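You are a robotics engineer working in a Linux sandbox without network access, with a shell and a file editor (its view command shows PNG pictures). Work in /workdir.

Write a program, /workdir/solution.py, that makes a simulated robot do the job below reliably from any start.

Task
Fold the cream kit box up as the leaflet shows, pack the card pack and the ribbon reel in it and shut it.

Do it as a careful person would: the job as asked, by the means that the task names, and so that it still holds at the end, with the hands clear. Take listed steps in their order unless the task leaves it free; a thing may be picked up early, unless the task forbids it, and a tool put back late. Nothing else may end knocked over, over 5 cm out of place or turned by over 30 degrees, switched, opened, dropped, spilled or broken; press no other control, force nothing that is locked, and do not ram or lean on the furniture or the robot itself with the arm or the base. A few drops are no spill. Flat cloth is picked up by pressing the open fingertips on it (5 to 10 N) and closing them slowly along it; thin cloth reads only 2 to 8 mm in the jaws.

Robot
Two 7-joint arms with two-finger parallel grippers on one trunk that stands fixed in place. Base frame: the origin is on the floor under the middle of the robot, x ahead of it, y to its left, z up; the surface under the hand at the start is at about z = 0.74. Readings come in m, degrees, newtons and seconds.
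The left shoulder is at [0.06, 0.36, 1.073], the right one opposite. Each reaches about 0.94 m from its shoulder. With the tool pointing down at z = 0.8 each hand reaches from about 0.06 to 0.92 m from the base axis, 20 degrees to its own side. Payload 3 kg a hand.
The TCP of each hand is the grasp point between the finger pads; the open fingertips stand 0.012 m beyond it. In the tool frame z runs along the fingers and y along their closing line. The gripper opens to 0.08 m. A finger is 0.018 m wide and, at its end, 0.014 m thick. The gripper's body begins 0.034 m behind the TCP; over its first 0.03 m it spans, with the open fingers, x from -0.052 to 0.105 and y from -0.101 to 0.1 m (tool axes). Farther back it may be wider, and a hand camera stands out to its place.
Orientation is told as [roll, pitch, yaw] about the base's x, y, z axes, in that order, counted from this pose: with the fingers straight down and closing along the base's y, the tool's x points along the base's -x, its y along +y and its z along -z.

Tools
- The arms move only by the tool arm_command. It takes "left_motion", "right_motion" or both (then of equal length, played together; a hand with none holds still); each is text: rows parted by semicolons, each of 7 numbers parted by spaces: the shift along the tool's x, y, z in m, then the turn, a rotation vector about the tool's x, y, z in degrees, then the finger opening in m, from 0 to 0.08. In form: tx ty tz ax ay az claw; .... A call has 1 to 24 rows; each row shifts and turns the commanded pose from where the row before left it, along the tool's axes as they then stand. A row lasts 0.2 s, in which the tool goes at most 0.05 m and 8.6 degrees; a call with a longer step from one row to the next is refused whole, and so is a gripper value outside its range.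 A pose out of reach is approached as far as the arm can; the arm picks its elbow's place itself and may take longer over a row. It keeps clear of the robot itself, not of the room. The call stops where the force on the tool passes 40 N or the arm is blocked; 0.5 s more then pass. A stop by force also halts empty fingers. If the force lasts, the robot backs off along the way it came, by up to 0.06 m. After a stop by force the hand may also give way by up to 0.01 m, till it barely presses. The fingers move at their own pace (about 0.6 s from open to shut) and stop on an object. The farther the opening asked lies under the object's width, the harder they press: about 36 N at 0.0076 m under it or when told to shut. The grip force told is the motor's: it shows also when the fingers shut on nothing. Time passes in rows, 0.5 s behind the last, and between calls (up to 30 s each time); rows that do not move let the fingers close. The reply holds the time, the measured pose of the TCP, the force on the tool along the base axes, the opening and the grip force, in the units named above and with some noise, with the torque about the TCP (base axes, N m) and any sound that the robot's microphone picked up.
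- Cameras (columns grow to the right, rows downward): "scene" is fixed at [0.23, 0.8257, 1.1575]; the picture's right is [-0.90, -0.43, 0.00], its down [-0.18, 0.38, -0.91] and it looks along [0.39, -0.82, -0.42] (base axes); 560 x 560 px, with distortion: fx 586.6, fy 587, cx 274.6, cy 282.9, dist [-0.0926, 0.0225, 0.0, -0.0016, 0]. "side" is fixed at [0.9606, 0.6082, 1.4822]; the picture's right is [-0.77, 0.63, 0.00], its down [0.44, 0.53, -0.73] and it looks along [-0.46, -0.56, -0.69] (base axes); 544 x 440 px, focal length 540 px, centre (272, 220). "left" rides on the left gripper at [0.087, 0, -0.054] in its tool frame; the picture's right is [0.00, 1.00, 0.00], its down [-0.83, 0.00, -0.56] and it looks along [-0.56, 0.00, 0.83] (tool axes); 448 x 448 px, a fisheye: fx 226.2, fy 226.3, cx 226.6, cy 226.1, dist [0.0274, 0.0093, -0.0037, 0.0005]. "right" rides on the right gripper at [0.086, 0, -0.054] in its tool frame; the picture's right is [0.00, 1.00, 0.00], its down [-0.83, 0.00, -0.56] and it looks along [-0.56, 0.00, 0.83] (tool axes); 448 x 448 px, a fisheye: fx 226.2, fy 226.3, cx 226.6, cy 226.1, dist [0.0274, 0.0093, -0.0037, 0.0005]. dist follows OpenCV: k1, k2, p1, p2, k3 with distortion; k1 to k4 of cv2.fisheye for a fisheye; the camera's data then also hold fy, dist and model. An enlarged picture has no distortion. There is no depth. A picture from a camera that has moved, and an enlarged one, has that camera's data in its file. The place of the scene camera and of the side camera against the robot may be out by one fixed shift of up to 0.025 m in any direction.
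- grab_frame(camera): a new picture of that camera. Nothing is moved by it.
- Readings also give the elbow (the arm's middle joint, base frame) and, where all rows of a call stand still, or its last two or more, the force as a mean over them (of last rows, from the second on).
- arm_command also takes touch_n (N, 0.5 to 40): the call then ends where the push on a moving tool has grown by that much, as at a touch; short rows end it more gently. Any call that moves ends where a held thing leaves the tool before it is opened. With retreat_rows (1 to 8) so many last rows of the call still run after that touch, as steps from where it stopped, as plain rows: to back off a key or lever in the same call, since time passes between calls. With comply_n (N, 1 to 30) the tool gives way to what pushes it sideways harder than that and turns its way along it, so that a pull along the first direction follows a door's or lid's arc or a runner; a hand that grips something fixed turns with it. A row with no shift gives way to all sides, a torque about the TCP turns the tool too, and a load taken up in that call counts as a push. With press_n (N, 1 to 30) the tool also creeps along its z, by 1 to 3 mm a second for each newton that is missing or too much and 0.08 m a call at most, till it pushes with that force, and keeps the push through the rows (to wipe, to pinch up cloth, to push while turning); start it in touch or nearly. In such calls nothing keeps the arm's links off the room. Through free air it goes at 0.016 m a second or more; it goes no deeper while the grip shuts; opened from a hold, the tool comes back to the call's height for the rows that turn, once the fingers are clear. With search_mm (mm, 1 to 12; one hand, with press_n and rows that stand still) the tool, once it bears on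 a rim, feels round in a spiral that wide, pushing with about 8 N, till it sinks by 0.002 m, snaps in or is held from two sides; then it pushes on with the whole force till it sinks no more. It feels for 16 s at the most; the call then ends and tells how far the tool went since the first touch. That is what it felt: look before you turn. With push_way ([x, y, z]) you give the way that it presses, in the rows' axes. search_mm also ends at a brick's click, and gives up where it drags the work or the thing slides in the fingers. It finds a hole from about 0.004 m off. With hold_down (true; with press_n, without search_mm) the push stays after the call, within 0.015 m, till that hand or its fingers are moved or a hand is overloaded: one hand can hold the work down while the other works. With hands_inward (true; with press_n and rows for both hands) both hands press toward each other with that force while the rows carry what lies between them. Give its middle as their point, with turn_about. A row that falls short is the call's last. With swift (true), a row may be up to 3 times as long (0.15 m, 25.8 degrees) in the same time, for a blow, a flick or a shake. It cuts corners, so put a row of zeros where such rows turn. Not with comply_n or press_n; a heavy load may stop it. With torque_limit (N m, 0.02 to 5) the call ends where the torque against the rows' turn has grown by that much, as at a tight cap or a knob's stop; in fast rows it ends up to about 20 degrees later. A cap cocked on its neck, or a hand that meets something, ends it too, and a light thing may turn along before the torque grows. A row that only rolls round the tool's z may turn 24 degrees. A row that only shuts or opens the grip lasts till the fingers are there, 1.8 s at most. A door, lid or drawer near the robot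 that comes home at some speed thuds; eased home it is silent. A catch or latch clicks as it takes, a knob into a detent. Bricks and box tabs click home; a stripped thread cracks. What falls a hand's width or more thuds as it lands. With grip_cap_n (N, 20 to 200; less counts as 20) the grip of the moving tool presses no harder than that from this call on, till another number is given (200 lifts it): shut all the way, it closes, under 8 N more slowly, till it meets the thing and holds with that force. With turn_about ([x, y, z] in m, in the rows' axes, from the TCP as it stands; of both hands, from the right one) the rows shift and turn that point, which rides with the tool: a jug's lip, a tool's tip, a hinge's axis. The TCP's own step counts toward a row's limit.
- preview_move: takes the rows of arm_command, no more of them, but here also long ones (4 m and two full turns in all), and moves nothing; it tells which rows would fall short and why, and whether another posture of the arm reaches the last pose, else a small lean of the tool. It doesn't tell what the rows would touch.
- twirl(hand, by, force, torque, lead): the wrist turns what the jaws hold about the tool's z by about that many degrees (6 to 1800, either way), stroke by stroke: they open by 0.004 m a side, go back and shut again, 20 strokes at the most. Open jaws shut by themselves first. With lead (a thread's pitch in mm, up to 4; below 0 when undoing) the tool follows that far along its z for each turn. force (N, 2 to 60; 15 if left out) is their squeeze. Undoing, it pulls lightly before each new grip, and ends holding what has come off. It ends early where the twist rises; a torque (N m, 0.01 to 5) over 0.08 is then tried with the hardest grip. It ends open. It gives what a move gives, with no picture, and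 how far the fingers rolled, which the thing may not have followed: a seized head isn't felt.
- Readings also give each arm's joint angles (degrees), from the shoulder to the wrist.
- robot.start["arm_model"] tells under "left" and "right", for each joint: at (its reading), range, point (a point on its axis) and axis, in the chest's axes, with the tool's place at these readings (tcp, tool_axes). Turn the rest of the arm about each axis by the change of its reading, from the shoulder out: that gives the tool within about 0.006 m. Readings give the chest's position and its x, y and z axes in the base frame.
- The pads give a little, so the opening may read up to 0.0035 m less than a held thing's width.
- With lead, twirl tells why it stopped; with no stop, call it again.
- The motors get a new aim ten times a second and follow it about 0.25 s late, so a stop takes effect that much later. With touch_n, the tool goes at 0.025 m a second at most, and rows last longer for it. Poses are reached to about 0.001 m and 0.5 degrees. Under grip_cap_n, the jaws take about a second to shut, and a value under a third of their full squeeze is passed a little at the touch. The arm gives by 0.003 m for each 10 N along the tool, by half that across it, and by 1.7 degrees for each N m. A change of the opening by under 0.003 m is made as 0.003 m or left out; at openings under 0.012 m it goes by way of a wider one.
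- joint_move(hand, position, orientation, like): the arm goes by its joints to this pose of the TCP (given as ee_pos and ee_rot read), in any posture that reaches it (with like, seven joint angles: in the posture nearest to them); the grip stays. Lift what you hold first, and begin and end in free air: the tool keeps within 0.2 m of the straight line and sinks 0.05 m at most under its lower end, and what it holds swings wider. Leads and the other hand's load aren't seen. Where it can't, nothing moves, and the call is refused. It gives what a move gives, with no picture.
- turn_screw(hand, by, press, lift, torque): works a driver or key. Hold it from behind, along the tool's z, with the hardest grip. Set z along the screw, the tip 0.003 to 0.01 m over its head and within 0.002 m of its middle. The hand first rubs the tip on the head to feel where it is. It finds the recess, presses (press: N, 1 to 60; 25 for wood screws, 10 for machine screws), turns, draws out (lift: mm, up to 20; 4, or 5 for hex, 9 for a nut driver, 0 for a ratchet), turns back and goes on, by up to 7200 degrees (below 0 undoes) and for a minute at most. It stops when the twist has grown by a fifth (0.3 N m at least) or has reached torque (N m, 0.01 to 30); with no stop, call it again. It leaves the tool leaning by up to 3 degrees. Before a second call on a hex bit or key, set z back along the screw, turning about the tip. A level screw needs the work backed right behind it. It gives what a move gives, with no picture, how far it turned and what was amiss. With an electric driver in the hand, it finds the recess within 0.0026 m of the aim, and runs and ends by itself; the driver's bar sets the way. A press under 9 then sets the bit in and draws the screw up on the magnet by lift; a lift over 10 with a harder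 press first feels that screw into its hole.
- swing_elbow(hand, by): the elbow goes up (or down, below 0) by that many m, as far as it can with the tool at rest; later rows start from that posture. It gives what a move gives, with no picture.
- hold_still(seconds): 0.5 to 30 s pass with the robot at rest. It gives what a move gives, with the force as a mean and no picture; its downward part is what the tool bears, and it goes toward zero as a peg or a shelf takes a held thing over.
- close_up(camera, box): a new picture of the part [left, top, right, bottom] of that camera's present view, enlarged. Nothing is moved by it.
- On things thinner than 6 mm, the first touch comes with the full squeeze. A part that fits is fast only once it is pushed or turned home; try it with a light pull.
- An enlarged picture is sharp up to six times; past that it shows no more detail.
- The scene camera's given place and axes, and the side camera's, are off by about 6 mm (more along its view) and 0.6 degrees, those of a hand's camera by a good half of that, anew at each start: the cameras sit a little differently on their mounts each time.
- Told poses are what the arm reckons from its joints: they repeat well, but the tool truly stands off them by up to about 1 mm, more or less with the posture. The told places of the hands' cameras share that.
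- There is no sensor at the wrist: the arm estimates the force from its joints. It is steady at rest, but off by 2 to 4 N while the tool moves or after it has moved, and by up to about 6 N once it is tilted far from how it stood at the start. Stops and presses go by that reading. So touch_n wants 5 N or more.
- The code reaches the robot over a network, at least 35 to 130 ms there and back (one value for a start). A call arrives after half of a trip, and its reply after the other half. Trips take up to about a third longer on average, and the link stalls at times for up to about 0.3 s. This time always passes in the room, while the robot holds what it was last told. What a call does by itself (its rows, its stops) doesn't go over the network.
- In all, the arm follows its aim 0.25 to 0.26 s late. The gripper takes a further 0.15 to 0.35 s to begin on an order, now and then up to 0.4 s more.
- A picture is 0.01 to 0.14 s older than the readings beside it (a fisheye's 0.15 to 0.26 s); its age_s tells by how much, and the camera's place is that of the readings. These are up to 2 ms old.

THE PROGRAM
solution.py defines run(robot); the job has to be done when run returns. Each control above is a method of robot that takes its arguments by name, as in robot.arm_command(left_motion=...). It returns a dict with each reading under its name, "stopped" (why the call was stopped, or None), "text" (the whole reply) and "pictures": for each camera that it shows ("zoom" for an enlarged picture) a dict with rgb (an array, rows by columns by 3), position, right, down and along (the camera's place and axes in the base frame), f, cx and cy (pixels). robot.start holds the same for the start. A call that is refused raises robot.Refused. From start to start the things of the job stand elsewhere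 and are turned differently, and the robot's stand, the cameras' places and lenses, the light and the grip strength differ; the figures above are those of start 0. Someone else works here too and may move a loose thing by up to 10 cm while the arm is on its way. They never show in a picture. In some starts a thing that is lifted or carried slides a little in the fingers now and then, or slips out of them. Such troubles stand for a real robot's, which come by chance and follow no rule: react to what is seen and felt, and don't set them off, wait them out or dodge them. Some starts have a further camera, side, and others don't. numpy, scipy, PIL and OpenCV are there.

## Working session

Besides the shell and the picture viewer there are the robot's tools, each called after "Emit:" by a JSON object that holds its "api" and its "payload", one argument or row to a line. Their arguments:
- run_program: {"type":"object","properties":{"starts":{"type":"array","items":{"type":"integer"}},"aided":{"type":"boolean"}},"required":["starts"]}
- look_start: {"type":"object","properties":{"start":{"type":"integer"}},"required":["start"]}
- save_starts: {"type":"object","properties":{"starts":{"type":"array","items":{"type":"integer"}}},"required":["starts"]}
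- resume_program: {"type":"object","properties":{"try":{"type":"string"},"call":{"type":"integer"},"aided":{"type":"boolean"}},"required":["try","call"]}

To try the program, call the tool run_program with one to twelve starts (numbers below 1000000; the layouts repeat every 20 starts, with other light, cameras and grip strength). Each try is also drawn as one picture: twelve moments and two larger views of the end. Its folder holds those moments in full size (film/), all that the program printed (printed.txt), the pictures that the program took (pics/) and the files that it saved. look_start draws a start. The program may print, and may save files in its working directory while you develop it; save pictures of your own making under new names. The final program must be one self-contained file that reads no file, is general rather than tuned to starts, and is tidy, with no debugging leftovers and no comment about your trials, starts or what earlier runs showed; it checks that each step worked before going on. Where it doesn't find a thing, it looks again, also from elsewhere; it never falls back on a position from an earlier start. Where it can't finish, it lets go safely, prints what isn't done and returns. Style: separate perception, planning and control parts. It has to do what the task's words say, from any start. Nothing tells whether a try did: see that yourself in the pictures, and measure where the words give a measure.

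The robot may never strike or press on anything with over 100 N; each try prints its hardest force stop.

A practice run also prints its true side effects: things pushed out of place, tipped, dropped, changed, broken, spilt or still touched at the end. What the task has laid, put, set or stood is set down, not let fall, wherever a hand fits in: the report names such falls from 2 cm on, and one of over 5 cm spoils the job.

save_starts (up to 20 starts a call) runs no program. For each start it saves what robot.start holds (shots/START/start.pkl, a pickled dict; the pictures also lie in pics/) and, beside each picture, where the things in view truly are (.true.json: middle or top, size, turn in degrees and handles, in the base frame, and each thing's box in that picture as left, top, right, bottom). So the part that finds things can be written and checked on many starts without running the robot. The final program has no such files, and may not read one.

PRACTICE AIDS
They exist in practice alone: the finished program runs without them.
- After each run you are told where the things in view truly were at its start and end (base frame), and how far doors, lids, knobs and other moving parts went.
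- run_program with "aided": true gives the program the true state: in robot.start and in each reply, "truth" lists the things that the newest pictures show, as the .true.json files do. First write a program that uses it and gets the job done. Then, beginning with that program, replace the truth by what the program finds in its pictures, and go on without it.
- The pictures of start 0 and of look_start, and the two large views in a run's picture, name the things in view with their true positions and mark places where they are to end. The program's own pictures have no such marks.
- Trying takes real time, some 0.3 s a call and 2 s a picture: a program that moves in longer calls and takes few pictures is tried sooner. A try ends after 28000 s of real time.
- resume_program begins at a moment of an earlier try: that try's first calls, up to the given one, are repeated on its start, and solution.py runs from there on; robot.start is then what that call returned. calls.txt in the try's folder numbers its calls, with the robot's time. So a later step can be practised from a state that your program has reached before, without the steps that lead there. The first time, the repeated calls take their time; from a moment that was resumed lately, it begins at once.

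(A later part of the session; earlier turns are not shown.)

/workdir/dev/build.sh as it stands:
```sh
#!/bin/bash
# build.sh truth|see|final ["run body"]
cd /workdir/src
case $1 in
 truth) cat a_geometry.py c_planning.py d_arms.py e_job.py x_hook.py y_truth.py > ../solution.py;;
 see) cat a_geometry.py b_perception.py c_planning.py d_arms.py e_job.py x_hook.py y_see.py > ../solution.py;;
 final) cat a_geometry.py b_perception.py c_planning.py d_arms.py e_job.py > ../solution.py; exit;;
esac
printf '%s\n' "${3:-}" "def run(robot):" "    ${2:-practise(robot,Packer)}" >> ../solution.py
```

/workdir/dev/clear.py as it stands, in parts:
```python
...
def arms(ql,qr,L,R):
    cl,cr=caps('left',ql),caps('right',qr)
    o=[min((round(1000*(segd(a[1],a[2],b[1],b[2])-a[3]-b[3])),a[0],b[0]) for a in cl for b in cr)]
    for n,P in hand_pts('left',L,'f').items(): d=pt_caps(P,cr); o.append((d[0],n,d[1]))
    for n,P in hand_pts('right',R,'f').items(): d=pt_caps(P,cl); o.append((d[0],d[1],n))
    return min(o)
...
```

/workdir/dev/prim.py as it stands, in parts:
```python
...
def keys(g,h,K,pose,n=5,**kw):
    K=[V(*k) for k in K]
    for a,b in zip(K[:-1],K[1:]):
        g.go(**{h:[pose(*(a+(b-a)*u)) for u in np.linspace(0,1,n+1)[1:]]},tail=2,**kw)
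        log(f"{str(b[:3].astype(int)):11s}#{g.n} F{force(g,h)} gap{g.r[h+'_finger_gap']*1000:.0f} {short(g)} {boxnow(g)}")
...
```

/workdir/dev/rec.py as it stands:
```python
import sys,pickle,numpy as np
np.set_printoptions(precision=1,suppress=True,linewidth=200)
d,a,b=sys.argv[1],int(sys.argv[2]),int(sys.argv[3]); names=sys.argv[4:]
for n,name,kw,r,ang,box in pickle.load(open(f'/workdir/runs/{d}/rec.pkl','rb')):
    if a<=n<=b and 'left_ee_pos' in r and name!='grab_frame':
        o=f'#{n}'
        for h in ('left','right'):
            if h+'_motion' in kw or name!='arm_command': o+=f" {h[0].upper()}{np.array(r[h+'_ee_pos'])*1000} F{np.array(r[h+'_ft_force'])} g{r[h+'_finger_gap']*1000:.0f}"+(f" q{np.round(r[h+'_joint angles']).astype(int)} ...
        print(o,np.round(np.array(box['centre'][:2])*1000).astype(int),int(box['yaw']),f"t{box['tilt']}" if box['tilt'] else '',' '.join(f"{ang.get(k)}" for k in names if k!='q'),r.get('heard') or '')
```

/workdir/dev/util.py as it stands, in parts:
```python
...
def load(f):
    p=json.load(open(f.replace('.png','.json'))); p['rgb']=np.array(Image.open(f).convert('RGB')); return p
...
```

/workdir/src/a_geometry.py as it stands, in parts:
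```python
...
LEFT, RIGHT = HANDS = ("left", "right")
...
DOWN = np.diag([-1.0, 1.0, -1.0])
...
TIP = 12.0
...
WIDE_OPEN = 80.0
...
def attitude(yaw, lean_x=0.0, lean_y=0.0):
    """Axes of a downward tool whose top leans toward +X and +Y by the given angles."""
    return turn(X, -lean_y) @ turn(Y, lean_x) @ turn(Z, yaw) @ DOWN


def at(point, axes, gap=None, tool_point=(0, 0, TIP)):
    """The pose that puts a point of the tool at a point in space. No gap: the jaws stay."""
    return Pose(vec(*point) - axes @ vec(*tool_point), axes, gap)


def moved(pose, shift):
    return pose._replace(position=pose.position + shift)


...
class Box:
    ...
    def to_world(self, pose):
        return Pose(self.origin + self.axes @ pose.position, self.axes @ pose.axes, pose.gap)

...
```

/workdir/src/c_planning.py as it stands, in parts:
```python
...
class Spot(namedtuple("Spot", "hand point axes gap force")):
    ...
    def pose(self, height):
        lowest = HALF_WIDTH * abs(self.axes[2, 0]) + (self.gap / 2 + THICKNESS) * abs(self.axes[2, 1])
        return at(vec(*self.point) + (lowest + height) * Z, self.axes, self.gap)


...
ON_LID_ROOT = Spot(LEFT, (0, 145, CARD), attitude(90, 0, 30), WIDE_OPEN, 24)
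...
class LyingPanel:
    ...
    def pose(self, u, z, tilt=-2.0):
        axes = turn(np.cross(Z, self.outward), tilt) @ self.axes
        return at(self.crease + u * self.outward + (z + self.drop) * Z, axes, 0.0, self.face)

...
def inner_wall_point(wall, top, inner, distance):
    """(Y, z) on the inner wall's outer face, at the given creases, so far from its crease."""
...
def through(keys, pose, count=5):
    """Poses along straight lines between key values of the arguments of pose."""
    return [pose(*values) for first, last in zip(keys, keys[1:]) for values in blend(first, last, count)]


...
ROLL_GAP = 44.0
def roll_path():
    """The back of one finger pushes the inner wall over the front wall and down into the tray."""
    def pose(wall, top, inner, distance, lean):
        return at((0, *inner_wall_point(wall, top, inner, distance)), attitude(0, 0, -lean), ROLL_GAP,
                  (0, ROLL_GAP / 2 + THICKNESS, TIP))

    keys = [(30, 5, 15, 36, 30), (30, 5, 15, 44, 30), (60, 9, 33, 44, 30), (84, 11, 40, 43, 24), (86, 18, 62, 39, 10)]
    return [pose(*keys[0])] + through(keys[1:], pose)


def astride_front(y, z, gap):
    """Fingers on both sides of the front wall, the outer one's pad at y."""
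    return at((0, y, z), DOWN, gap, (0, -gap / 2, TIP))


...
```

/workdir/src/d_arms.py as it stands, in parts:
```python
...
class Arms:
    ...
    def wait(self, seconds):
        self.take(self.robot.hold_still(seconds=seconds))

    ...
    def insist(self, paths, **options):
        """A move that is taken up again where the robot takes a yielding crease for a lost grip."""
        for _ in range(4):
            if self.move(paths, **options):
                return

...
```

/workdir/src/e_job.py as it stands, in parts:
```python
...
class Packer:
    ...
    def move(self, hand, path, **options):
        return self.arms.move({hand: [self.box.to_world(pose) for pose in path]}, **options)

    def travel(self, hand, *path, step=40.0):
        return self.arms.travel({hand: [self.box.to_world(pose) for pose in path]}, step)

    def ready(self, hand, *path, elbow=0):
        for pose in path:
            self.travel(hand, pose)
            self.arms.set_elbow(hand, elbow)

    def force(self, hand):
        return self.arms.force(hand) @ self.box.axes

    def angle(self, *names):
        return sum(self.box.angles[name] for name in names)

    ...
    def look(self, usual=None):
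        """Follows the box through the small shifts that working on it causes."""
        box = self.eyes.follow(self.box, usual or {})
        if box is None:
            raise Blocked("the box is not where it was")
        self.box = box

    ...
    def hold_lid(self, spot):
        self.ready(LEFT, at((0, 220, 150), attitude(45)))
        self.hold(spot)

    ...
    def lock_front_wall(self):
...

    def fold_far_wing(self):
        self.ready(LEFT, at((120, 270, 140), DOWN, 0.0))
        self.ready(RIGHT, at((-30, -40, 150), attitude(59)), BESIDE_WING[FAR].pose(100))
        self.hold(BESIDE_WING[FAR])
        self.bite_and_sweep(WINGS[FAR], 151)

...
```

```bash
cd /workdir && python3 dev/rec.py 058_start15 250 276 "front wall" "wall top" "inner wall" "left side" "right side"; echo; python3 dev/rec.py 058_start11 234 254 "front wall" "wall top" "inner wall" "left side" "right side"; echo;  python3 dev/rec.py 058_start2 243 264 "front wall" "wall top" "inner wall" "left side" "right side"
```

```text
#250 L[418.4 273.7 765.6] F[ 1.1  0.1 -1.1] g80 [417 123] -1  47.0 4.2 27.5 None None 
#251 L[418.1 273.7 759.8] F[ 2.1 -0.8 -0.2] g80 [417 123] -1  47.0 4.2 27.5 None None 
#252 L[417.9 274.  757.5] F[-0.9 -2.8 20.2] g80 [417 123] -1  46.9 4.2 27.5 None None 
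#253 L[417.9 274.  757.4] F[ 1.  -2.8 23.7] g80 [417 123] -1  46.9 4.2 27.5 None None 
#256 R[413.7 -56.3 790.9] F[ 1.   1.2 -0.3] g44 [417 123] -1  46.9 4.2 27.5 None None 
#257 R[416.2  55.8 819.2] F[0.6 0.  4.5] g44 [417 123] -1  86.4 15.1 62.6 None None 
#258 R[416.2  66.6 771.1] F[0.4 4.6 2.5] g45 [417 123] -1  90.2 13.7 130.3 86.9 86.9 
#259 R[416.5  69.9 770.9] F[ 1.4  6.9 -0.4] g35 [417 123] -1  90.2 14.0 131.7 87.3 87.3 
#260 R[416.   68.1 769.6] F[1.  9.8 0.5] g27 [416 123] -1  90.4 23.3 130.6 87.7 87.7 
#261 R[415.5  62.6 770.3] F[-1.8  3.8  1.2] g16 [416 123] -1 t1 90.5 44.2 124.5 88.1 88.1 
#262 R[415.5  60.7 770.6] F[-0.8  3.7  1.4] g12 [416 123] -1 t1 90.5 51.7 123.0 88.3 88.3 
#263 R[415.8  60.  766.6] F[-2.4 -0.5  5.1] g11 [416 123] -1  90.5 54.7 121.4 88.3 88.3 
#264 R[416.2  59.8 764.9] F[-1.6 -3.  11.4] g11 [416 123] -1  90.5 55.9 120.6 88.3 88.3 
#265 R[416.4  59.8 764.7] F[-4.6 -4.  20.4] g11 [416 123] -1  90.4 57.3 119.4 88.3 88.3 
#266 R[416.5  60.1 764.4] F[-6.4 -5.6 27.3] g12 [416 123] -1  90.4 60.4 116.0 88.3 88.3 
#267 R[416.7  60.4 764. ] F[-5.  -5.8 30.4] g12 [416 123] -1  90.0 66.7 109.7 88.3 88.2 
#268 L[417.7 273.9 757.4] F[ 1.3 -4.1 24.7] g80 R[417.1  60.5 763.7] F[-4.6 -5.8 29.4] g12 [416 123] -1  89.9 69.6 107.0 88.3 88.3 
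#269 R[416.6  59.6 767.3] F[1.3 1.5 1.7] g10 [416 123] -1 t1 90.1 65.2 113.5 None 88.3 
#270 R[416.4  59.7 767.4] F[1.2 2.5 1.4] g10 [416 123] -1 t1 90.5 59.0 119.4 88.3 88.3 
#271 R[415.9  87.1 768. ] F[-0.1 -1.3  1. ] g80 [416 124] -1 t1 73.8 39.0 75.2 87.9 87.3 
#272 R[416.4  87.1 855.6] F[0.5 0.9 0. ] g80 [416 124] -1  52.1 38.7 74.4 None None 
#273 L[415.1 292.  847.6] F[ 1.  -1.   0.1] g80 [416 124] -1  52.0 38.7 74.4 87.5 86.6 
#274 L[418.5 328.6 962.1] F[ 1.3  0.1 -1.6] g80 R[416.1  42.8 911.1] F[-0.2  0.6  0. ] g80 [416 124] -1  52.0 38.7 74.4 87.5 86.6 
#275 L[418.4 328.7 962. ] F[ 0.1 -0.5  0.5] g80 R[416.2  42.8 911.1] F[0.1 0.9 0.2] g80 [416 124] -1  52.0 38.7 74.4 87.5 86.6 
#276 L[418.3 328.8 962. ] F[ 0.2  0.3 -0.5] g80 R[415.9  43.3 911.2] F[0.2 0.7 0. ] g80 [416 124] -1  52.0 38.7 74.4 87.5 86.6 

#235 R[547.4 -85.5 791.4] F[-0.2 -3.3 -0.4] g44 [547  95] 0  45.7 5.2 28.0 None None 
#236 R[547.7  27.  818.5] F[-0.2 -3.4  2.6] g44 [547  95] 0  84.1 16.2 64.3 None None 
#237 R[547.6  38.7 772.4] F[0.2 0.5 5.5] g44 [547  95] 0  90.4 18.5 126.3 86.0 86.0 
#238 R[547.1  41.9 771.9] F[0.9 1.1 2.8] g35 [547  95] 0  90.4 20.2 126.8 86.3 86.3 
#239 R[546.8  39.6 771.2] F[ 1.3  2.1 -0.3] g25 [547  95] 0  90.4 30.1 125.3 86.7 86.7 
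#240 R[546.5  35.6 770.8] F[0.4 0.5 0.4] g17 [547  95] 0  90.4 43.8 123.3 87.1 87.1 
#241 R[546.8  33.3 771.1] F[-2.2 -0.1  0.2] g20 [547  95] 0  90.1 48.3 120.1 87.5 87.5 
#242 R[546.9  33.2 770.4] F[-0.8  1.1 -2.6] g11 [547  95] 0  90.5 53.9 121.6 87.6 87.6 
#243 R[547.2  32.7 766.6] F[0.6 0.7 3.9] g11 [547  95] 0  90.5 56.2 120.7 87.7 87.7 
#244 R[547.3  32.6 764.8] F[-1.6 -0.7  9.3] g11 [547  95] 0  90.4 56.9 120.1 87.8 87.8 
#245 R[547.5  32.7 764.5] F[-5.  -5.3 18.2] g11 [547  95] 0  90.4 58.1 118.9 87.9 87.9 
#246 R[547.7  32.7 764.1] F[-5.  -5.7 23.6] g11 [547  95] 0  90.1 62.5 114.6 88.0 88.0 
#247 R[547.7  33.  763.7] F[-7.4 -6.3 28.2] g12 [547  95] 0  89.8 69.6 107.6 88.3 88.3 
#248 R[547.8  33.  763.6] F[-7.6 -7.7 30.3] g12 [547  95] 0  89.8 69.7 107.5 88.3 88.3 
#249 L[546.7 246.2 757.7] F[ 1.  -2.2 24.3] g80 R[548.   33.1 763.6] F[-6.8 -7.4 29.9] g12 [547  95] 0  89.7 69.8 107.4 88.3 88.3 
#250 R[546.9  32.6 767.4] F[-0.5  0.8  0.5] g10 [547  95] 0 t1 90.0 66.4 112.1 88.3 88.3 
#251 R[546.9  32.7 767.6] F[-0.9  0.7  0.5] g10 [547  95] 0 t1 90.0 66.3 112.2 88.3 88.3 
#252 R[547.   59.3 768.4] F[-0.3 -5.1  0. ] g80 [549  99] 0 t1 67.3 39.5 72.6 87.9 85.6 
#253 R[546.9  59.7 855.1] F[ 1.4 -3.7  0.1] g80 [549  99] 0  52.0 39.3 71.9 None None 
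#254 L[544.3 264.9 845.7] F[-2.3  0.2  0.9] g80 [548  99] 0  52.0 39.3 71.8 87.4 85.2 

#244 R[441.4 -82.5 791.7] F[0.5 0.8 0. ] g44 [442  97] 0  46.1 7.2 26.0 None None 
#245 R[443.3  29.2 818.7] F[0.6 0.6 4.1] g44 [442  97] 0  84.1 18.7 61.4 None None 
#246 R[443.   40.  771.6] F[0.3 0.9 2.8] g44 [442  97] 0  90.4 18.7 127.6 86.5 86.4 
#247 R[442.9  42.7 772.1] F[1.  1.4 2.5] g35 [442  97] 0  90.4 20.4 127.6 86.6 86.6 
#248 R[442.5  41.1 772.1] F[1.6 3.2 0.4] g24 [442  97] 0  90.3 31.5 124.8 87.0 86.9 
#249 R[442.8  40.  771.4] F[1.7 4.6 0.5] g24 [442  97] 0  90.4 32.1 125.6 87.1 87.0 
#250 R[442.1  33.5 769.9] F[ 1.1 -1.4 -2.6] g9 [442  97] 0  90.6 55.3 123.5 None 87.5 
#251 R[442.   36.6 771. ] F[ 2.   1.4 -0.4] g15 [442  97] 0  90.3 48.4 120.9 87.6 87.6 
#252 R[442.   34.4 771. ] F[ 2.6  1.5 -0.4] g11 [442  97] 0  90.5 56.3 120.4 87.7 87.7 
#253 R[442.   34.4 771. ] F[ 2.5  1.5 -0.5] g11 [442  97] 0  90.5 56.3 120.4 87.8 87.7 
#254 R[442.2  34.2 767.2] F[ 1.5 -0.7  4.2] g11 [442  97] 0  90.5 56.9 120.2 87.8 87.8 
#255 R[442.4  34.3 764.8] F[ 0.7 -2.3  8.2] g11 [442  97] 0  90.5 57.2 120.0 87.8 87.8 
#256 R[442.5  34.3 764.6] F[ 0.1 -3.5 17.2] g11 [442  97] 0  90.4 58.0 119.2 87.9 87.9 
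#257 R[442.8  34.4 763.9] F[-2.4 -5.8 26.1] g11 [442  97] 0  90.0 65.5 111.7 88.1 88.1 
#258 R[442.8  34.4 763.5] F[-3.3 -6.7 29. ] g12 [442  97] 0  89.8 69.6 107.7 88.3 88.3 
#259 L[441.2 248.3 757.7] F[ 3.2 -3.2 24.6] g80 R[443.   34.5 763.5] F[-2.7 -6.7 28.9] g12 [442  97] 0  89.8 69.7 107.6 88.3 88.3 
#260 R[442.   34.4 767.8] F[ 1.6  2.  -1.5] g10 [442  97] 0 t1 90.1 65.8 112.9 88.3 88.3 
#261 R[442.   34.4 767.8] F[ 1.3  1.  -1.3] g10 [442  97] 0 t1 90.1 65.7 113.0 88.3 88.3 
#262 R[444.2  42.9 766.5] F[-0.5  1.2  0.6] g51 [444 100] 0  87.0 48.5 96.1 88.1 87.9 
#263 R[444.3  43.  766.4] F[0.4 1.2 0.2] g76 [444  98] 0  58.1 39.1 76.1 88.1 86.5 
#264 R[444.5  43.5 855.1] F[ 2.1 -0.8 -1.4] g76 [444  98] 0  52.1 39.1 73.1 None None 
```

```bash
cd /workdir && grep -n "lock" -r runs/05[0-7]*/log.txt | head; for d in runs/05[3-7]*; do echo $d $(grep -c click $d/log.txt); done; grep -n -A22 "def lock_front\|def lock" dev/e_job_v1.txt | head -60; grep -n -B2 -A25 "def lock" dev/st.py | head -80
```

```text
runs/053_start1/log.txt:11:FAIL #28 Blocked('stopped in row 4 (left hand): the force on the tool passed its limit at 40 N (the readings are from after the stop); the commanded pose is now the measured one') ['place_blank:714', 'slide_blank:697', 'move:549'] 
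runs/053_start15/log.txt:27:FAIL #130 Blocked('out of reach') ['fold_ears:753', 'g:967', 'fold_ear:660', 'travel:599', 'travel:556', 'move:549'] 
runs/056_start1/log.txt:31:== #176 t=365 roll the front wall in and lock its tabs
runs/056_start1/log.txt:65:FAIL #379 Blocked('stopped in row 13 (left hand): the force on the tool passed its limit at 45 N (the readings are from after the stop); the commanded pose is now the measured one') ['shut_lid:955', 'move:656', 'move:601'] 
runs/056_start11/log.txt:31:== #172 t=357 roll the front wall in and lock its tabs
runs/056_start11/log.txt:65:FAIL #377 Blocked('out of reach') ['shut_lid:961', 'ready:672', 'travel:659', 'travel:608', 'move:601'] 
runs/056_start15/log.txt:31:== #171 t=354 roll the front wall in and lock its tabs
runs/057_start11/log.txt:31:== #177 t=363 roll the front wall in and lock its tabs
runs/057_start11/log.txt:36:FAIL #203 Blocked('stopped in row 4 (left hand): the force on the tool passed its limit at 40 N (the readings are from after the stop); the commanded pose is now the measured one') ['lock_front_wall:864', 'lift:640', 'travel:608', 'move:601'] 
runs/057_start15/log.txt:16:FAIL #65 Blocked('stopped in row 3 (left hand): the force on the tool passed its limit at 40 N (the readings are from after the stop); the commanded pose is now the measured one') ['raise_sides:792', 'g:1033', 'bite:707', 'go:695', 'move:659', 'move:601'] 
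runs/053_start1 0
runs/053_start11 0
runs/053_start15 0
runs/054_start0 0
runs/054_start18 0
runs/055_start15
runs/056_start1 0
runs/056_start11 0
runs/056_start15 1
runs/057_start11 0
runs/057_start15 0
runs/057_start2 0
199:    def lock_front_wall(self):
200-        self.arms.resync(LEFT)
201-        self.arms.jaws(LEFT, 40.0)
202-        self.release(LEFT, 70)
203-        self.ready(LEFT, ON_LID_ROOT.pose(95))
204-        self.hold(ON_LID_ROOT)
205-        self.ready(RIGHT, at((0, -170, 125), DOWN, ROLL_GAP))
206-        self.travel(RIGHT, at((0, -185, 125), attitude(0, 0, -30)))
207-        self.look()
208-        path = roll_path()
209-        self.travel(RIGHT, path[0])
210-        self.move(RIGHT, path[1:], settle=2)
211-        self.move(RIGHT, [astride_front(-70, z, ROLL_GAP) for z in (60, 19)], step=6, settle=2)
212-        for gap in (26, 18, 12):
213-            self.move(RIGHT, [astride_front(-70, 19, gap)], settle=4)
214-        self.move(RIGHT, [astride_front(-68.5, 17, 8.4)], settle=5)
215-        self.arms.heard = ""
216-        for z in (10, 5, 1, -2):
217-            while not self.move(RIGHT, [astride_front(-68.5, z, 8.4)], step=2, settle=2):
218-                pass
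219-            if self.force(RIGHT)[2] > 26 or self.arms.heard:
220-                break
221-        self.arms.wait(5)grep: runs/055_start15/log.txt: No such file or directory
```

```bash
cd /workdir && sed -n 28,40p runs/056_start15/log.txt | cut -c1-200; python3 dev/rec.py 056_start15 180 200 "front wall" "wall top" "inner wall" "left side" "right side"; sed -n 28,40p runs/056_start1/log.txt | cut -c1-200;  python3 dev/rec.py 056_start1 186 204 "front wall" "wall top" "inner wall" "left side" "right side"; cat dev/e16.py dev/e17.py | head -90
```

```text
== #151 t=310 raise the front wall
  #164 look (414.1,121.6,-0.1) fs=90 
  #171 look (413.4,122.8,-0.7) FW=47 WT=3 
== #171 t=354 roll the front wall in and lock its tabs
  #178 hold left F[ 4.2 -1.7 27.8]
  #182 look (413.7,122.6,-0.6) fs=86 
   #193 ! heard: click, click
  #197 look (413.6,122.6,-0.6) FW=90 WT=80 IW=100 ns=89 nfe=90 fs=89 ffe=90 
== #197 t=401 fold the wings
  #208 hold right F[ 2.6 -5.8 27.9]
  #211 look (413.3,123.4,-0.3)  
  #224 look (414.3,125.6,0.9) fw=18 
  #231 look (414.2,126.2,1.0) fw=89 
#180 R[411.3 -68.3 875.4] F[ 2.7  2.6 -0.2] g34 [414 123] -1  46.6 3.4 29.1 None None 
#183 R[411.9 -51.7 792.9] F[ 0.   1.2 -0.3] g34 [414 123] -1  46.6 3.4 29.1 None None 
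#184 R[413.4  58.8 819.9] F[ 2.3 -0.5  5.5] g34 [414 123] -1  84.1 14.0 66.1 None None 
#185 R[413.8  70.  772.9] F[-0.2  2.8  6.4] g34 [414 123] -1  90.4 16.4 128.6 86.4 86.4 
#186 R[413.   67.6 771.9] F[1.7 8.5 1.7] g27 [413 123] -1  90.4 25.4 126.8 86.7 86.7 
#187 R[412.8  63.4 771.6] F[0.3 7.7 1.5] g19 [413 123] -1  90.4 39.9 123.8 87.1 87.1 
#188 R[412.8  60.3 770.6] F[-0.2  6.1  0.9] g13 [413 123] -1  90.5 51.1 122.2 87.4 87.4 
#189 R[412.8  58.8 769.5] F[0.3 5.2 1.9] g10 [413 123] -1  90.5 57.2 121.1 87.6 87.6 
#190 R[412.8  58.9 764.7] F[-1.4  3.2  8.3] g9 [413 123] -1  90.5 59.6 119.5 87.9 87.9 
#191 R[413.1  59.  764.3] F[-4.8 -1.2 20.3] g10 [413 123] -1  90.4 60.9 118.1 88.0 88.0 
#192 R[413.4  59.3 763.2] F[-6.2 -2.4 26.1] g10 [413 123] -1  89.8 74.8 104.1 88.6 88.6 
#193 L[414.2 273.6 757.4] F[ 3.7 -2.1 30.7] g80 R[413.7  59.1 762.5] F[-6.2 -2.8 25.7] g10 [414 123] -1  89.6 80.5 98.7 88.7 88.7 click, click
#194 R[413.7  59.8 762.7] F[-2.  -0.1  5.1] g30 [414 123] -1  89.9 79.6 99.5 88.8 88.8 
#195 R[413.6  57.4 832.2] F[ 0.3  0.8 -0.6] g30 [414 123] -1  89.6 79.5 99.6 None None 
#198 L[411.2 274.6 848.1] F[ 0.7 -0.3  0.2] g80 [413 123] 0  89.6 79.5 99.6 88.8 88.7 
#199 L[536.9 381.3 881.8] F[ 0.1  0.6 -1.4] g0 [413 123] 0  89.6 79.5 99.6 88.8 88.7 
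#200 R[383.4  83.3 902.2] F[ 0.8  2.2 -0.3] g58 [413 123] 0  89.6 79.5 99.6 88.8 88.7 
== #155 t=320 raise the front wall
  #169 look (491.7,91.7,0.6) fs=90 
  #176 look (491.1,93.0,0.0) FW=47 WT=4 ffe=87 
== #176 t=365 roll the front wall in and lock its tabs
  #183 hold left F[-1.1 -4.  30.6]
  #187 look (491.1,93.3,-0.0) fs=87 ffe=86 fbe=84 
   #191 ! stopped in row 5 (right hand): the held thing left the tool; the commanded pose is now the measured one
  #202 look (491.1,93.1,0.0) FW=90 WT=73 IW=106 fs=89 ffe=90 
== #202 t=412 fold the wings
  #212 hold right F[ 1.6 -4.2 28.2]
  #215 look (490.9,93.2,-0.0)  
  #226 look (492.2,94.7,0.8) fw=18 
  #233 look (492.8,95.3,0.9) fw=88 
#188 R[490.2 -81.8 793.2] F[1.7 0.3 1.9] g34 [491  93] 0  46.7 3.8 28.4 None None 
#189 R[492.6  29.7 820.3] F[ 0.9 -1.2  2.7] g34 [491  93] 0  84.1 14.7 65.7 None 86.0 
#190 R[492.4  41.3 772.6] F[1.1 1.9 2.8] g34 [491  93] 0  90.5 16.0 130.5 None 86.8 
#191 R[491.9  37.4 772.5] F[1.8 2.4 0.2] g26 [491  93] 0  90.2 30.1 125.9 None 87.3 
#192 R[491.5  33.4 770.4] F[ 2.8  7.1 -0.4] g18 [491  93] 0  90.5 41.8 126.5 None 87.7 
#193 R[491.1  30.4 769.7] F[ 2.1  7.6 -0.5] g12 [491  93] 0 t1 90.7 53.4 124.2 None 88.0 
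#194 R[490.7  30.8 768.6] F[ 2.8  9.  -0.3] g9 [491  93] 0  90.5 57.8 121.4 None 88.0 
#195 R[491.2  30.4 765.4] F[0.4 5.3 7.4] g9 [491  93] 0 t1 90.5 59.4 120.0 None 88.1 
#196 R[491.5  30.4 765.1] F[-3.4  1.8 18.2] g9 [491  93] 0 t1 90.4 60.8 118.8 None 88.1 
#197 R[491.8  30.6 764.3] F[-6.  -0.8 26.2] g10 [491  93] 0 t1 89.9 70.4 109.3 None 88.3 
#198 L[491.  245.1 757.6] F[ 0.4 -3.9 29.4] g80 R[491.9  30.5 763.5] F[-4.6 -0.1 24.3] g10 [491  93] 0 t1 89.6 79.0 101.0 None 88.7 
#199 R[491.8  30.1 764.2] F[ 0.5 -0.4  0.5] g30 [491  93] 0  89.7 74.4 104.6 None 88.7 
#200 R[492.3  28.4 832.3] F[ 0.6  0.7 -0.3] g30 [491  93] 0  89.7 73.0 105.9 None 88.7 
#203 L[487.8 245.2 846.5] F[-0.7 -0.8 -0.5] g80 [491  93] 0  89.7 72.6 106.3 21.9 88.6 
#204 L[611.5 352.6 882.6] F[-0.8 -0.7  0.1] g0 [491  93] 0  89.7 72.6 106.3 21.9 88.6 
def shut3(g,X=45):
    def show(tag): log(f"{tag:8s}#{g.n} FL{force(g,'left')} FR{force(g,'right')} {short(g,LD)} {boxnow(g)}",g.r.get('heard') or '')
    RR=ori(90,0,-20); tip=(-107,-67,55)
    g.go(right=g.P((-107,-67,110),RR)+(0.08,),left=g.P((X,260,130),ori(0,0,45))+(0.0,),tail=2); hold(g,'right',tip,RR,25); g.setbox(); g.show('h7')
    def pose(b,l,s,lean):
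        c=lidpt(b,l,s)
        if b+l+lean<90: c=lidpt(b,l,123.1)-(123.1-s)*V(np.sin(np.radians(lean)),np.cos(np.radians(lean)))
        return g.P((X,c[0],c[1]),ori(0,0,lean),(0,-14,12))+(0.0,)
    K=[V(*k) for k in [(38,2,108,48),(38,2,108,48),(50,8,105,45),(70,10,100,30),(90,20,95,20),(90,30,90,20),(90,42,85,25)]]
    for a,b in zip(K[:-1],K[1:]):
        g.go(left=[pose(*(a+(b-a)*u)) for u in np.linspace(0,1,6)[1:]],tail=2); show(str(b[:2]))
    g.sync('right'); p,R=g.cmd['right']; g.go(right=[(p+V(0,0,0.010),R),(p+g.B@V(0,-0.05,0.014),R)],step=0.01,tail=1); g.sync('right')
    g.go(right=g.P((-30,-140,80),ori(90,0,-11))+(0.03,),tail=1); show('off'); g.show('off')
    g.go(left=[clamp_pose(g,l,lam,s,X,0) for l,lam,s in zip(np.linspace(42,60,6),np.linspace(25,36,6),np.linspace(90,80,6))],tail=2); show('60')
    g.go(left=[clamp_pose(g,60,36,80,X,w) for w in (20,40,55,70)],tail=3); show('open'); g.setbox()
    g.go(left=[cpose(g,l,X,Yr=Y) for l,Y in ((62,70),(66,69),(72,68.3))],step=0.005,tail=2); show('clamp'); g.show('clamp')
    g.snap('scene',(0,0,60),0.14)
    def poke(Y,z): return g.P((-30,Y,z),ori(90,0,-11),(-9,0,12))+(0.03,)
    g.go(right=poke(-100,59),tail=1)
    for Y,l in ((-85,72),(-77,69.5),(-69,67.5),(-61,66),(-54,65.5)):
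        g.go(right=poke(Y,59),left=cpose(g,l,X),step=0.003,tail=2); show(f'Y{Y}')
    g.snap('scene',(0,0,60),0.14); g.show('poked')
    for l in (69,72,75):
        g.go(left=cpose(g,l,X),turn=1.5,tail=2); show(f'l{l}')
    g.go(right=[poke(-75,61),poke(-130,90)],step=0.02,tail=1); show('away')
    for l in (80,85,89,92):
        g.go(left=cpose(g,l,X),turn=1.5,tail=2); show(f'l{l}')
    wait(g,10); show('wait'); g.show('shut')
    g.go(left=[cpose(g,l,X,Yr=Y) for l,Y in ((88,70),(84,72),(78,74))],turn=1.5,tail=2); show('ease')
    release(g,'left',100); show('free'); wait(g,20); show('later')
def run(robot):
    g=Rig(robot); g.setbox(); g.n=144
    for n,c,y in (('card pack',(0.539,-0.259,0.756),-85),('ribbon reel',(0.669,-0.255,0.756),-88)): g.T.setdefault(n,dict(centre=c,yaw=y,t=0))
    wing_far(g); wing_near(g); flap2(g); backwall2(g); pack(g); shut3(g)
    g.snap('scene',(0,0,50),0.14); g.snap('side',(0,0,50),0.14)
def flappt(b,l,f,c,n=1.5): return lidpt(b,l,123.1,0)+c*dv(b+l+f)+n*dv(b+l+f-90)
def shut4(g,X=-35,c=26):
    def show(tag): log(f"{tag:10s}#{g.n} FL{force(g,'left')} FR{force(g,'right')} {short(g,LD)} {boxnow(g)}",g.r.get('heard') or '')
    RR=ori(90,0,-20); tip=(-107,-67,55)
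    g.go(right=g.P((-107,-67,110),RR)+(0.08,),left=g.P((X,260,110),ori(-90,0,45))+(0.0,),tail=2); hold(g,'right',tip,RR,25); g.setbox(); g.show('h7')
    lkeys(g,[(38,2,103,48),(38,2,103,48),(50,8,100,45),(70,10,95,30),(90,20,90,22),(90,30,88,22),(90,42,85,25)],X=X); wait(g,4)
    lkeys(g,[(90,42,85,25),(90,39,85,27)],X=X)
    g.sync('right'); p,R=g.cmd['right']; g.go(right=[(p+V(0,0,0.010),R),(p+g.B@V(0,-0.05,0.014),R)],step=0.01,tail=1); g.sync('right')
    RP=ori(90,0,-14)
    def poke(l,f,n=1.5): return g.P((20,*flappt(90,l,f,c,n)),RP,(-9,0,12))+(0.03,)
    g.go(right=[g.P((20,-120,165),RP)+(0.03,),poke(39,58,18)],tail=1); show('over'); g.setbox(); g.show('over')
    g.go(right=[poke(39,58),poke(45,58)],step=0.006,tail=2); show('on')
    RL=ori(-90,0,30)
    back=lambda Y,z:g.P((0,Y,z),RL,(-9,0,12))+(0.08,)
    g.go(left=[back(70,110),back(85,42)],tail=2); show('left off'); g.setbox()
    g.go(left=back(68,42),step=0.005,tail=2); show('stop'); g.show('stop')
    K=[V(*k) for k in ((45,58),(50,66),(54,78),(58,92),(61,108),(66,108),(72,106),(77,103))]
    for a,b in zip(K[:-1],K[1:]):
        g.go(right=[poke(*(a+(b-a)*u)) for u in np.linspace(0,1,5)[1:]],tail=2); show(str(b))
    g.show('in'); g.snap('scene',(0,0,60),0.14)
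    g.go(right=[poke(77,103,14)],step=0.004,tail=2); show('off'); wait(g,5); show('off')
    top=lambda z:g.P((0,-30,z),ori(90,0,-5))+(0.06,)
    g.go(right=[poke(60,103,30),top(110)],tail=1); show('above')
    for z in (70,62,57,54):
        g.go(right=top(z),step=0.006,tail=2); show(f'z{z}')
    wait(g,10); show('wait'); g.show('shut')
    release(g,'right',80); show('free'); g.go(left=[back(90,42),back(120,120)],step=0.02,tail=1); show('free'); wait(g,20); show('later')
    g.go(left=g.P((0,300,200),ori(-90)),right=g.P((0,-200,200),ori(90))); wait(g,20); show('later')
def run(robot):
    g=Rig(robot); g.setbox(); g.n=258
    shut4(g)
    g.snap('scene',(0,0,50),0.14); g.snap('side',(0,0,50),0.14)
```

```bash
cd /workdir && sed -n 1,40p runs/057_start11/log.txt | cut -c1-160; python3 dev/rec.py 057_start11 186 204 "front wall" "wall top" "inner wall" "left side" "right side"; grep -h "WT=" runs/05[3-8]*/log.txt | grep -v "FW=" | cut -c1-80; sed -n 942p solution.py;  python3 dev/rec.py 058_start11 270 274 "front wall" "wall top" "inner wall"
```

```text
== #0 t=0 find the box
  #3 survey (686.0,89.9,14.6)  
  #6 calib (686.0,89.9,14.6)  
  #9 calib (686.0,89.9,14.6)  
  goal [544.  92.   0.] 1
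== #9 t=10 slide the blank within reach
  #13 look (686.1,89.9,14.6)  
  #22 look (546.4,90.0,0.3)  
== #22 t=34 raise the sides
  #26 look (546.4,90.1,0.3)  
  #30 hold left F[-3.1 -2.7 30.9]
  #33 look (546.4,90.0,0.2)  
  #48 look (546.7,92.4,0.4) WT=2 IW=29 
  #64 look (544.7,91.6,-0.4) fs=18 
  #80 look (549.1,92.4,1.0) ns=17 
  #85 hold left F[-0.5 -3.1 29.7]
  #88 look (547.9,92.4,0.9)  
  #95 look (547.9,92.6,0.9) ns=87 nfe=-11 nbe=-11 
  #98 look (547.9,92.6,0.9)  
  #105 look (547.8,92.6,1.0) fs=85 
== #105 t=180 fold the ears in
  #116 look (547.4,92.6,0.9) fs=79 ffe=86 
  #125 look (547.1,92.7,0.8) ns=81 nfe=85 
  #130 hold right F[-3.5 -3.2 25.1]
  #134 look (547.1,93.0,0.9)  
  #144 look (547.9,93.0,0.9) nbe=86 
  #156 look (547.9,93.0,0.9) ns=88 fbe=85 
== #156 t=320 raise the front wall
  #170 look (548.1,93.3,0.9) fs=90 
  #177 look (547.4,94.5,0.3) FW=46 ffe=87 
== #177 t=363 roll the front wall in and lock its tabs
  #184 hold left F[-2.4 -2.9 28.9]
  #189 look (547.5,94.5,0.2) fs=86 fbe=83 
   #195 ! stopped in row 5 (right hand): the held thing left the tool; the commanded pose is now the measured one
   #203 ! stopped in row 4 (left hand): the force on the tool passed its limit at 40 N (the readings are from after the stop); the commanded pose is now the mea
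FAIL #203 Blocked('stopped in row 4 (left hand): the force on the tool passed its limit at 40 N (the readings are from after the stop); the commanded pose is no
   (548.1,92.7,0.5) FW=79 WT=36 IW=85 L=4 ns=88 nfe=89 nbe=85 fs=88 ffe=88 fbe=83 
   [2.5, 30.0, 6.6, 130.6, 63.0, 30.4, 39.9] [47.1, 34.9, -8.3, 109.5, 7.8, 36.0, 33.3] [-1.5, 0.1, 1.8] [-0.2, -3.0, 0.7]
#186 L[546.1 245.3 757.8] F[-2.3 -3.4 28.9] g80 R[548.3 -75.1 876.7] F[ 0.  -3.8  0.5] g34 [547  95] 0  46.4 3.4 29.4 None None 
#187 R[548.  -96.8 875.4] F[-1.  -3.9 -2. ] g34 [547  95] 0  46.4 3.4 29.4 86.7 None 
#190 R[548.6 -79.9 793.5] F[-0.2 -1.4 -0.7] g34 [547  95] 0  46.4 3.4 29.4 None None 
#191 R[547.7  30.5 819.9] F[-1.6 -2.3  2.2] g34 [548  95] 0  83.0 14.0 67.1 None None 
#192 R[547.   43.  772.6] F[-2.3  0.   4.6] g34 [548  95] 0  90.4 17.1 127.6 86.2 86.1 
#193 R[546.6  39.9 771.4] F[1.3 5.3 1. ] g27 [547  95] 0  90.4 27.3 125.7 86.6 86.5 
#194 R[546.5  36.  771. ] F[-0.8  3.   0.3] g19 [547  95] 0  90.3 41.1 123.0 87.0 87.0 
#195 R[546.7  32.7 770.8] F[ 1.4 -0.7 -0.8] g12 [547  95] 0  90.4 54.0 120.5 87.6 87.6 
#196 R[546.7  31.  769.4] F[-0.5  2.8  1.8] g9 [547  95] 0 t1 90.5 58.5 120.9 87.7 87.7 
#197 R[546.8  31.1 769.2] F[-5.4 -2.7 17.1] g9 [548  95] 0 t1 90.5 59.5 119.9 87.8 87.8 
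#198 R[547.3  31.3 767.7] F[-7.6 -4.9 23.5] g9 [548  95] 0  90.5 60.3 119.2 87.9 87.9 
#199 R[548.2  31.2 764.3] F[-5.9 -2.6 24.2] g9 [548  95] 0  90.5 60.6 118.9 87.9 87.9 
#200 R[548.3  31.3 764.2] F[-9.8 -5.1 30.8] g9 [548  95] 0  90.4 61.1 118.5 88.0 88.0 
#201 L[546.3 245.6 757.8] F[-1.3 -2.8 29.9] g80 R[548.6  31.3 764. ] F[-8.8 -4.5 30.3] g9 [548  95] 0  90.4 62.2 117.5 88.0 88.0 
#202 R[548.1  31.2 765. ] F[ 0.2 -0.1  1.3] g30 [548  95] 0  89.4 55.0 111.1 88.0 87.7 
#203 R[547.8  33.7 816.3] F[-0.2 -3.   0.7] g30 [548  92] 0 t5 79.0 35.6 85.1 None None 
  #43 look (414.7,120.4,-0.5) WT=3 IW=27 
   (415.6,121.3,0.2) WT=3 IW=26 ns=81 nfe=86 nbe=-11 fs=80 ffe=86 fbe=-5 
  #46 look (489.9,91.3,0.0) WT=2 IW=28 
  #129 look (546.7,93.1,0.5) WT=1 
  #43 look (413.1,120.4,-1.0) WT=2 IW=28 
  #48 look (546.7,92.4,0.4) WT=2 IW=29 
  #42 look (413.1,119.6,-1.0) WT=6 IW=24 
   (413.7,120.0,-0.4) WT=6 IW=24 fs=18 
  #41 look (441.4,95.1,0.2) WT=23 IW=5 
  #64 look (546.6,92.6,0.3) WT=3 IW=27 
  #62 look (413.7,121.3,-0.8) WT=3 IW=27 
  #59 look (440.9,95.7,0.0) WT=6 IW=25 
        self.move(RIGHT, [astride_front(-80, z, ROLL_GAP) for z in (60, 19)], step=6, settle=2)
#271 R[549.1 -80.7 791.4] F[-2.6 -3.3  0.6] g44 [548  99] 0  51.9 39.3 71.8 
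#272 R[549.   30.7 818. ] F[ 0.5  0.3 -1. ] g44 [548  99] 0  51.9 39.3 71.8 
#273 R[550.9  41.6 804.3] F[-0.6 -2.   3. ] g44 [549 102] 1  47.3 46.3 73.0 
#274 R[549.8  42.5 855. ] F[-0.5 -1.9 -0.1] g44 [549 102] 1  47.4 39.7 72.6 
```

```bash
cd /workdir && cat > dev/lockrec.py <<'E'
import sys,pickle,numpy as np
d,a,b=sys.argv[1],int(sys.argv[2]),int(sys.argv[3])
for n,name,kw,r,ang,box in pickle.load(open(f'/workdir/runs/{d}/rec.pkl','rb')):
    if a<=n<=b and 'left_ee_pos' in r and name!='grab_frame':
        fw,wt,iw=[np.radians(ang.get(k) or 0) for k in ('front wall','wall top','inner wall')]
        Y=-66.5-53*np.cos(fw)-7*np.cos(fw+wt)-54*np.cos(fw+wt+iw); z=1.5+53*np.sin(fw)+7*np.sin(fw+wt)+54*np.sin(fw+wt+iw)
        ask=float(kw['right_motion'].split()[-1])*1000 if 'right_motion' in kw else -1
        print(f"#{n} y{r['right_ee_pos'][1]*1000:.1f} z{r['right_ee_pos'][2]*1000-752:.1f} F{r['right_ft_force']} ask{ask:.1f} g{r['right_finger_gap']*1000:.1f} gf{r['right_gripper_force']} rot{r['right_ee_rot'][0]}",np.degrees([fw,wt,iw]).round(1),f'tab {Y:.1f} {z:.1f}',r.get('heard') or '')
E
python3 dev/lockrec.py 056_start15 187 194;echo; python3 dev/lockrec.py 056_start1 192 199; echo; python3 dev/lockrec.py 057_start11 194 202; echo; python3 dev/lockrec.py 058_start15 260 270; echo;  python3 dev/lockrec.py 058_start2 251 260
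```

```text
#187 y63.4 z19.6 F[0.3, 7.7, 1.5] ask18.0 g18.8 gf4.5 rot0.2 [ 90.4  39.9 123.8] tab -46.8 7.9 
#188 y60.3 z18.6 F[-0.2, 6.1, 0.9] ask12.0 g12.9 gf3.1 rot0.3 [ 90.5  51.1 122.2] tab -54.7 5.2 
#189 y58.8 z17.5 F[0.3, 5.2, 1.9] ask8.4 g9.6 gf6.5 rot0.4 [ 90.5  57.2 121.1] tab -59.0 4.3 
#190 y58.9 z12.7 F[-1.4, 3.2, 8.3] ask8.4 g9.2 gf2.9 rot0.3 [ 90.5  59.6 119.5] tab -59.6 4.0 
#191 y59.0 z12.3 F[-4.8, -1.2, 20.3] ask8.4 g9.6 gf4.5 rot0.3 [ 90.4  60.9 118.1] tab -59.4 3.9 
#192 y59.3 z11.2 F[-6.2, -2.4, 26.1] ask8.4 g10.2 gf5.6 rot0.1 [ 89.8  74.8 104.1] tab -58.7 2.4 
#193 y59.1 z10.5 F[-6.2, -2.8, 25.7] ask-1.0 g10.2 gf5.7 rot0.2 [89.6 80.5 98.7] tab -58.8 1.7 click, click
#194 y59.8 z10.7 F[-2.0, -0.1, 5.1] ask30.0 g30.4 gf0.1 rot0.2 [89.9 79.6 99.5] tab -58.8 1.8 

#192 y33.4 z18.4 F[2.8, 7.1, -0.4] ask18.0 g18.0 gf3.3 rot0.1 [ 90.5  41.8 126.5] tab -50.8 6.7 
#193 y30.4 z17.7 F[2.1, 7.6, -0.5] ask12.0 g11.9 gf3.8 rot0.3 [ 90.7  53.4 124.2] tab -58.6 4.6 
#194 y30.8 z16.6 F[2.8, 9.0, -0.3] ask8.4 g9.2 gf4.7 rot0.1 [ 90.5  57.8 121.4] tab -59.8 4.2 
#195 y30.4 z13.4 F[0.4, 5.3, 7.4] ask8.4 g9.1 gf3.8 rot0.2 [ 90.5  59.4 120. ] tab -59.9 4.0 
#196 y30.4 z13.1 F[-3.4, 1.8, 18.2] ask8.4 g9.2 gf4.6 rot0.2 [ 90.4  60.8 118.8] tab -60.0 3.9 
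#197 y30.6 z12.3 F[-6.0, -0.8, 26.2] ask8.4 g9.7 gf5.4 rot0.1 [ 89.9  70.4 109.3] tab -59.6 2.9 
#198 y30.5 z11.5 F[-4.6, -0.1, 24.3] ask-1.0 g9.8 gf5.5 rot0.0 [ 89.6  79.  101. ] tab -59.6 1.9 
#199 y30.1 z12.2 F[0.5, -0.4, 0.5] ask30.0 g29.5 gf0.1 rot-0.2 [ 89.7  74.4 104.6] tab -58.8 2.4 

#194 y36.0 z19.0 F[-0.8, 3.0, 0.3] ask18.0 g18.7 gf3.2 rot0.2 [ 90.3  41.1 123. ] tab -47.1 7.7 
#195 y32.7 z18.8 F[1.4, -0.7, -0.8] ask12.0 g12.4 gf1.5 rot-0.1 [ 90.4  54.  120.5] tab -55.6 4.8 
#196 y31.0 z17.4 F[-0.5, 2.8, 1.8] ask8.4 g8.8 gf21.2 rot0.0 [ 90.5  58.5 120.9] tab -59.9 4.1 
#197 y31.1 z17.2 F[-5.4, -2.7, 17.1] ask8.4 g8.8 gf21.1 rot0.2 [ 90.5  59.5 119.9] tab -59.9 4.0 
#198 y31.3 z15.7 F[-7.6, -4.9, 23.5] ask8.4 g8.9 gf21.4 rot0.2 [ 90.5  60.3 119.2] tab -59.9 3.9 
#199 y31.2 z12.3 F[-5.9, -2.6, 24.2] ask8.4 g8.9 gf21.3 rot0.3 [ 90.5  60.6 118.9] tab -59.9 3.9 
#200 y31.3 z12.2 F[-9.8, -5.1, 30.8] ask8.4 g8.9 gf21.9 rot0.3 [ 90.4  61.1 118.5] tab -60.0 3.8 
#201 y31.3 z12.0 F[-8.8, -4.5, 30.3] ask-1.0 g8.9 gf21.7 rot0.2 [ 90.4  62.2 117.5] tab -60.0 3.7 
#202 y31.2 z13.0 F[0.2, -0.1, 1.3] ask30.0 g30.1 gf0.9 rot0.1 [ 89.4  55.  111.1] tab -47.8 6.3 

#260 y68.1 z17.6 F[1.0, 9.8, 0.5] ask24.0 g27.4 gf11.7 rot-0.1 [ 90.4  23.3 130.6] tab -39.9 12.3 
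#261 y62.6 z18.3 F[-1.8, 3.8, 1.2] ask15.0 g16.2 gf5.7 rot0.0 [ 90.5  44.2 124.5] tab -51.0 6.4 
#262 y60.7 z18.6 F[-0.8, 3.7, 1.4] ask10.0 g11.6 gf7.5 rot0.0 [ 90.5  51.7 123. ] tab -56.0 5.0 
#263 y60.0 z14.6 F[-2.4, -0.5, 5.1] ask10.0 g11.2 gf5.6 rot0.0 [ 90.5  54.7 121.4] tab -57.1 4.6 
#264 y59.8 z12.9 F[-1.6, -3.0, 11.4] ask10.0 g10.9 gf5.1 rot0.1 [ 90.5  55.9 120.6] tab -57.4 4.4 
#265 y59.8 z12.7 F[-4.6, -4.0, 20.4] ask10.0 g11.2 gf5.7 rot0.1 [ 90.4  57.3 119.4] tab -57.5 4.3 
#266 y60.1 z12.4 F[-6.4, -5.6, 27.3] ask10.0 g11.6 gf6.3 rot0.1 [ 90.4  60.4 116. ] tab -57.0 4.0 
#267 y60.4 z12.0 F[-5.0, -5.8, 30.4] ask10.0 g11.9 gf7.8 rot0.1 [ 90.   66.7 109.7] tab -56.7 3.4 
#268 y60.5 z11.7 F[-4.6, -5.8, 29.4] ask-1.0 g11.9 gf7.9 rot0.3 [ 89.9  69.6 107. ] tab -56.7 3.1 
#269 y59.6 z15.3 F[1.3, 1.5, 1.7] ask10.0 g9.9 gf2.2 rot-0.1 [ 90.1  65.2 113.5] tab -58.9 3.4 
#270 y59.7 z15.4 F[1.2, 2.5, 1.4] ask10.0 g9.9 gf2.6 rot-0.1 [ 90.5  59.  119.4] tab -59.0 4.1 

#251 y36.6 z19.0 F[2.0, 1.4, -0.4] ask15.0 g15.4 gf1.3 rot-0.1 [ 90.3  48.4 120.9] tab -51.2 6.0 
#252 y34.4 z19.0 F[2.6, 1.5, -0.4] ask10.0 g10.6 gf3.7 rot-0.1 [ 90.5  56.3 120.4] tab -57.5 4.4 
#253 y34.4 z19.0 F[2.5, 1.5, -0.5] ask10.0 g10.6 gf3.9 rot0.0 [ 90.5  56.3 120.4] tab -57.5 4.4 
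#254 y34.2 z15.2 F[1.5, -0.7, 4.2] ask10.0 g10.6 gf4.1 rot0.1 [ 90.5  56.9 120.2] tab -57.9 4.3 
#255 y34.3 z12.8 F[0.7, -2.3, 8.2] ask10.0 g10.6 gf4.3 rot0.1 [ 90.5  57.2 120. ] tab -58.0 4.3 
#256 y34.3 z12.6 F[0.1, -3.5, 17.2] ask10.0 g10.6 gf4.6 rot0.2 [ 90.4  58.  119.2] tab -57.9 4.2 
#257 y34.4 z11.9 F[-2.4, -5.8, 26.1] ask10.0 g11.2 gf6.7 rot0.1 [ 90.   65.5 111.7] tab -57.5 3.5 
#258 y34.4 z11.5 F[-3.3, -6.7, 29.0] ask10.0 g11.5 gf7.6 rot0.1 [ 89.8  69.6 107.7] tab -57.4 3.0 
#259 y34.5 z11.5 F[-2.7, -6.7, 28.9] ask-1.0 g11.5 gf7.5 rot0.2 [ 89.8  69.7 107.6] tab -57.4 3.0 
#260 y34.4 z15.8 F[1.6, 2.0, -1.5] ask10.0 g10.2 gf1.9 rot0.0 [ 90.1  65.8 112.9] tab -58.9 3.4 
```

```bash
cd /workdir && python3 - <<'E'
import re
p='src/c_planning.py'; s=open(p).read()
s=s.replace('''def astride_front(y, z, gap):
    """Fingers on both sides of the front wall, the outer one's pad at y."""
    return at((0, y, z), DOWN, gap, (0, -gap / 2, TIP))
''','''def astride_front(y, z, gap, lean=0.0):
    """Fingers on both sides of the front wall, the outer one's pad at y."""
    return at((0, y, z), attitude(0, 0, -lean), gap, (0, -gap / 2, TIP))


def second_roll_path():
    """For an inner wall that already hangs over the tray: the outer finger stands the front wall up."""
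    up = [astride_front(*inner_wall_point(wall, 0, 0, -16), WIDE_OPEN, 30) for wall in range(28, 89, 6)]
    return up + [astride_front(-70, 46, ROLL_GAP, 30)] * 5 + [astride_front(-72, 46, ROLL_GAP)]
''')
s=s.replace('''    return [pose(*keys[0])] + through(keys[1:], pose)
''','''    return [pose(*keys[0])] + through(keys[1:], pose) + [astride_front(-80, 60, ROLL_GAP)]
''')
open(p,'w').write(s)
p='src/e_job.py'; s=open(p).read()
a=s.index('    def lock_front_wall'); b=s.index('    def fold_far_wing')
s=s[:a]+'''    def lock_front_wall(self):
        """The inner finger brings the tabs over their slots, and the gripper's body presses them home."""
        def astride(y, z, gap, **options):
            self.arms.insist({RIGHT: [self.box.to_world(astride_front(y, z, gap))]}, **options)

        self.ready(RIGHT, at((0, -170, 125), DOWN))
        self.hold_lid(ON_LID_ROOT)
        self.look()
        path = second_roll_path() if self.angle("wall top", "inner wall") > 70 else roll_path()
        self.travel(RIGHT, moved(path[0], 80 * Z), path[0])
        self.move(RIGHT, path[1:], settle=2)
        astride(-78, 19, ROLL_GAP, step=6, settle=2)
        self.arms.clicks = 0
        for y, gap in ((-72, 34), (-70, 24), (-69, 16)):
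            astride(y, 19, gap, settle=4)
        astride(-77.5, 19, 16, step=3, settle=2)
        z = 19.0
        for _ in range(12):
            spare = 31 - self.force(RIGHT)[2]
            if self.arms.clicks >= 2:
                break
            if spare < 3 or z < -4:
                self.arms.wait(3)
            else:
                z -= min(4, 0.28 * spare)
                astride(-77.5, z, 16, step=2, settle=2)
        astride(-77.5, 16, 16)
        self.arms.insist({RIGHT: [self.arms.aim[RIGHT]._replace(gap=WIDE_OPEN)]}, settle=4)

'''+s[b:]
open(p,'w').write(s)
E
dev/build.sh truth "practise(robot,Packer,first='roll',last='roll',n=242,prepare=from_truth)"
```

```text
(no output)
```

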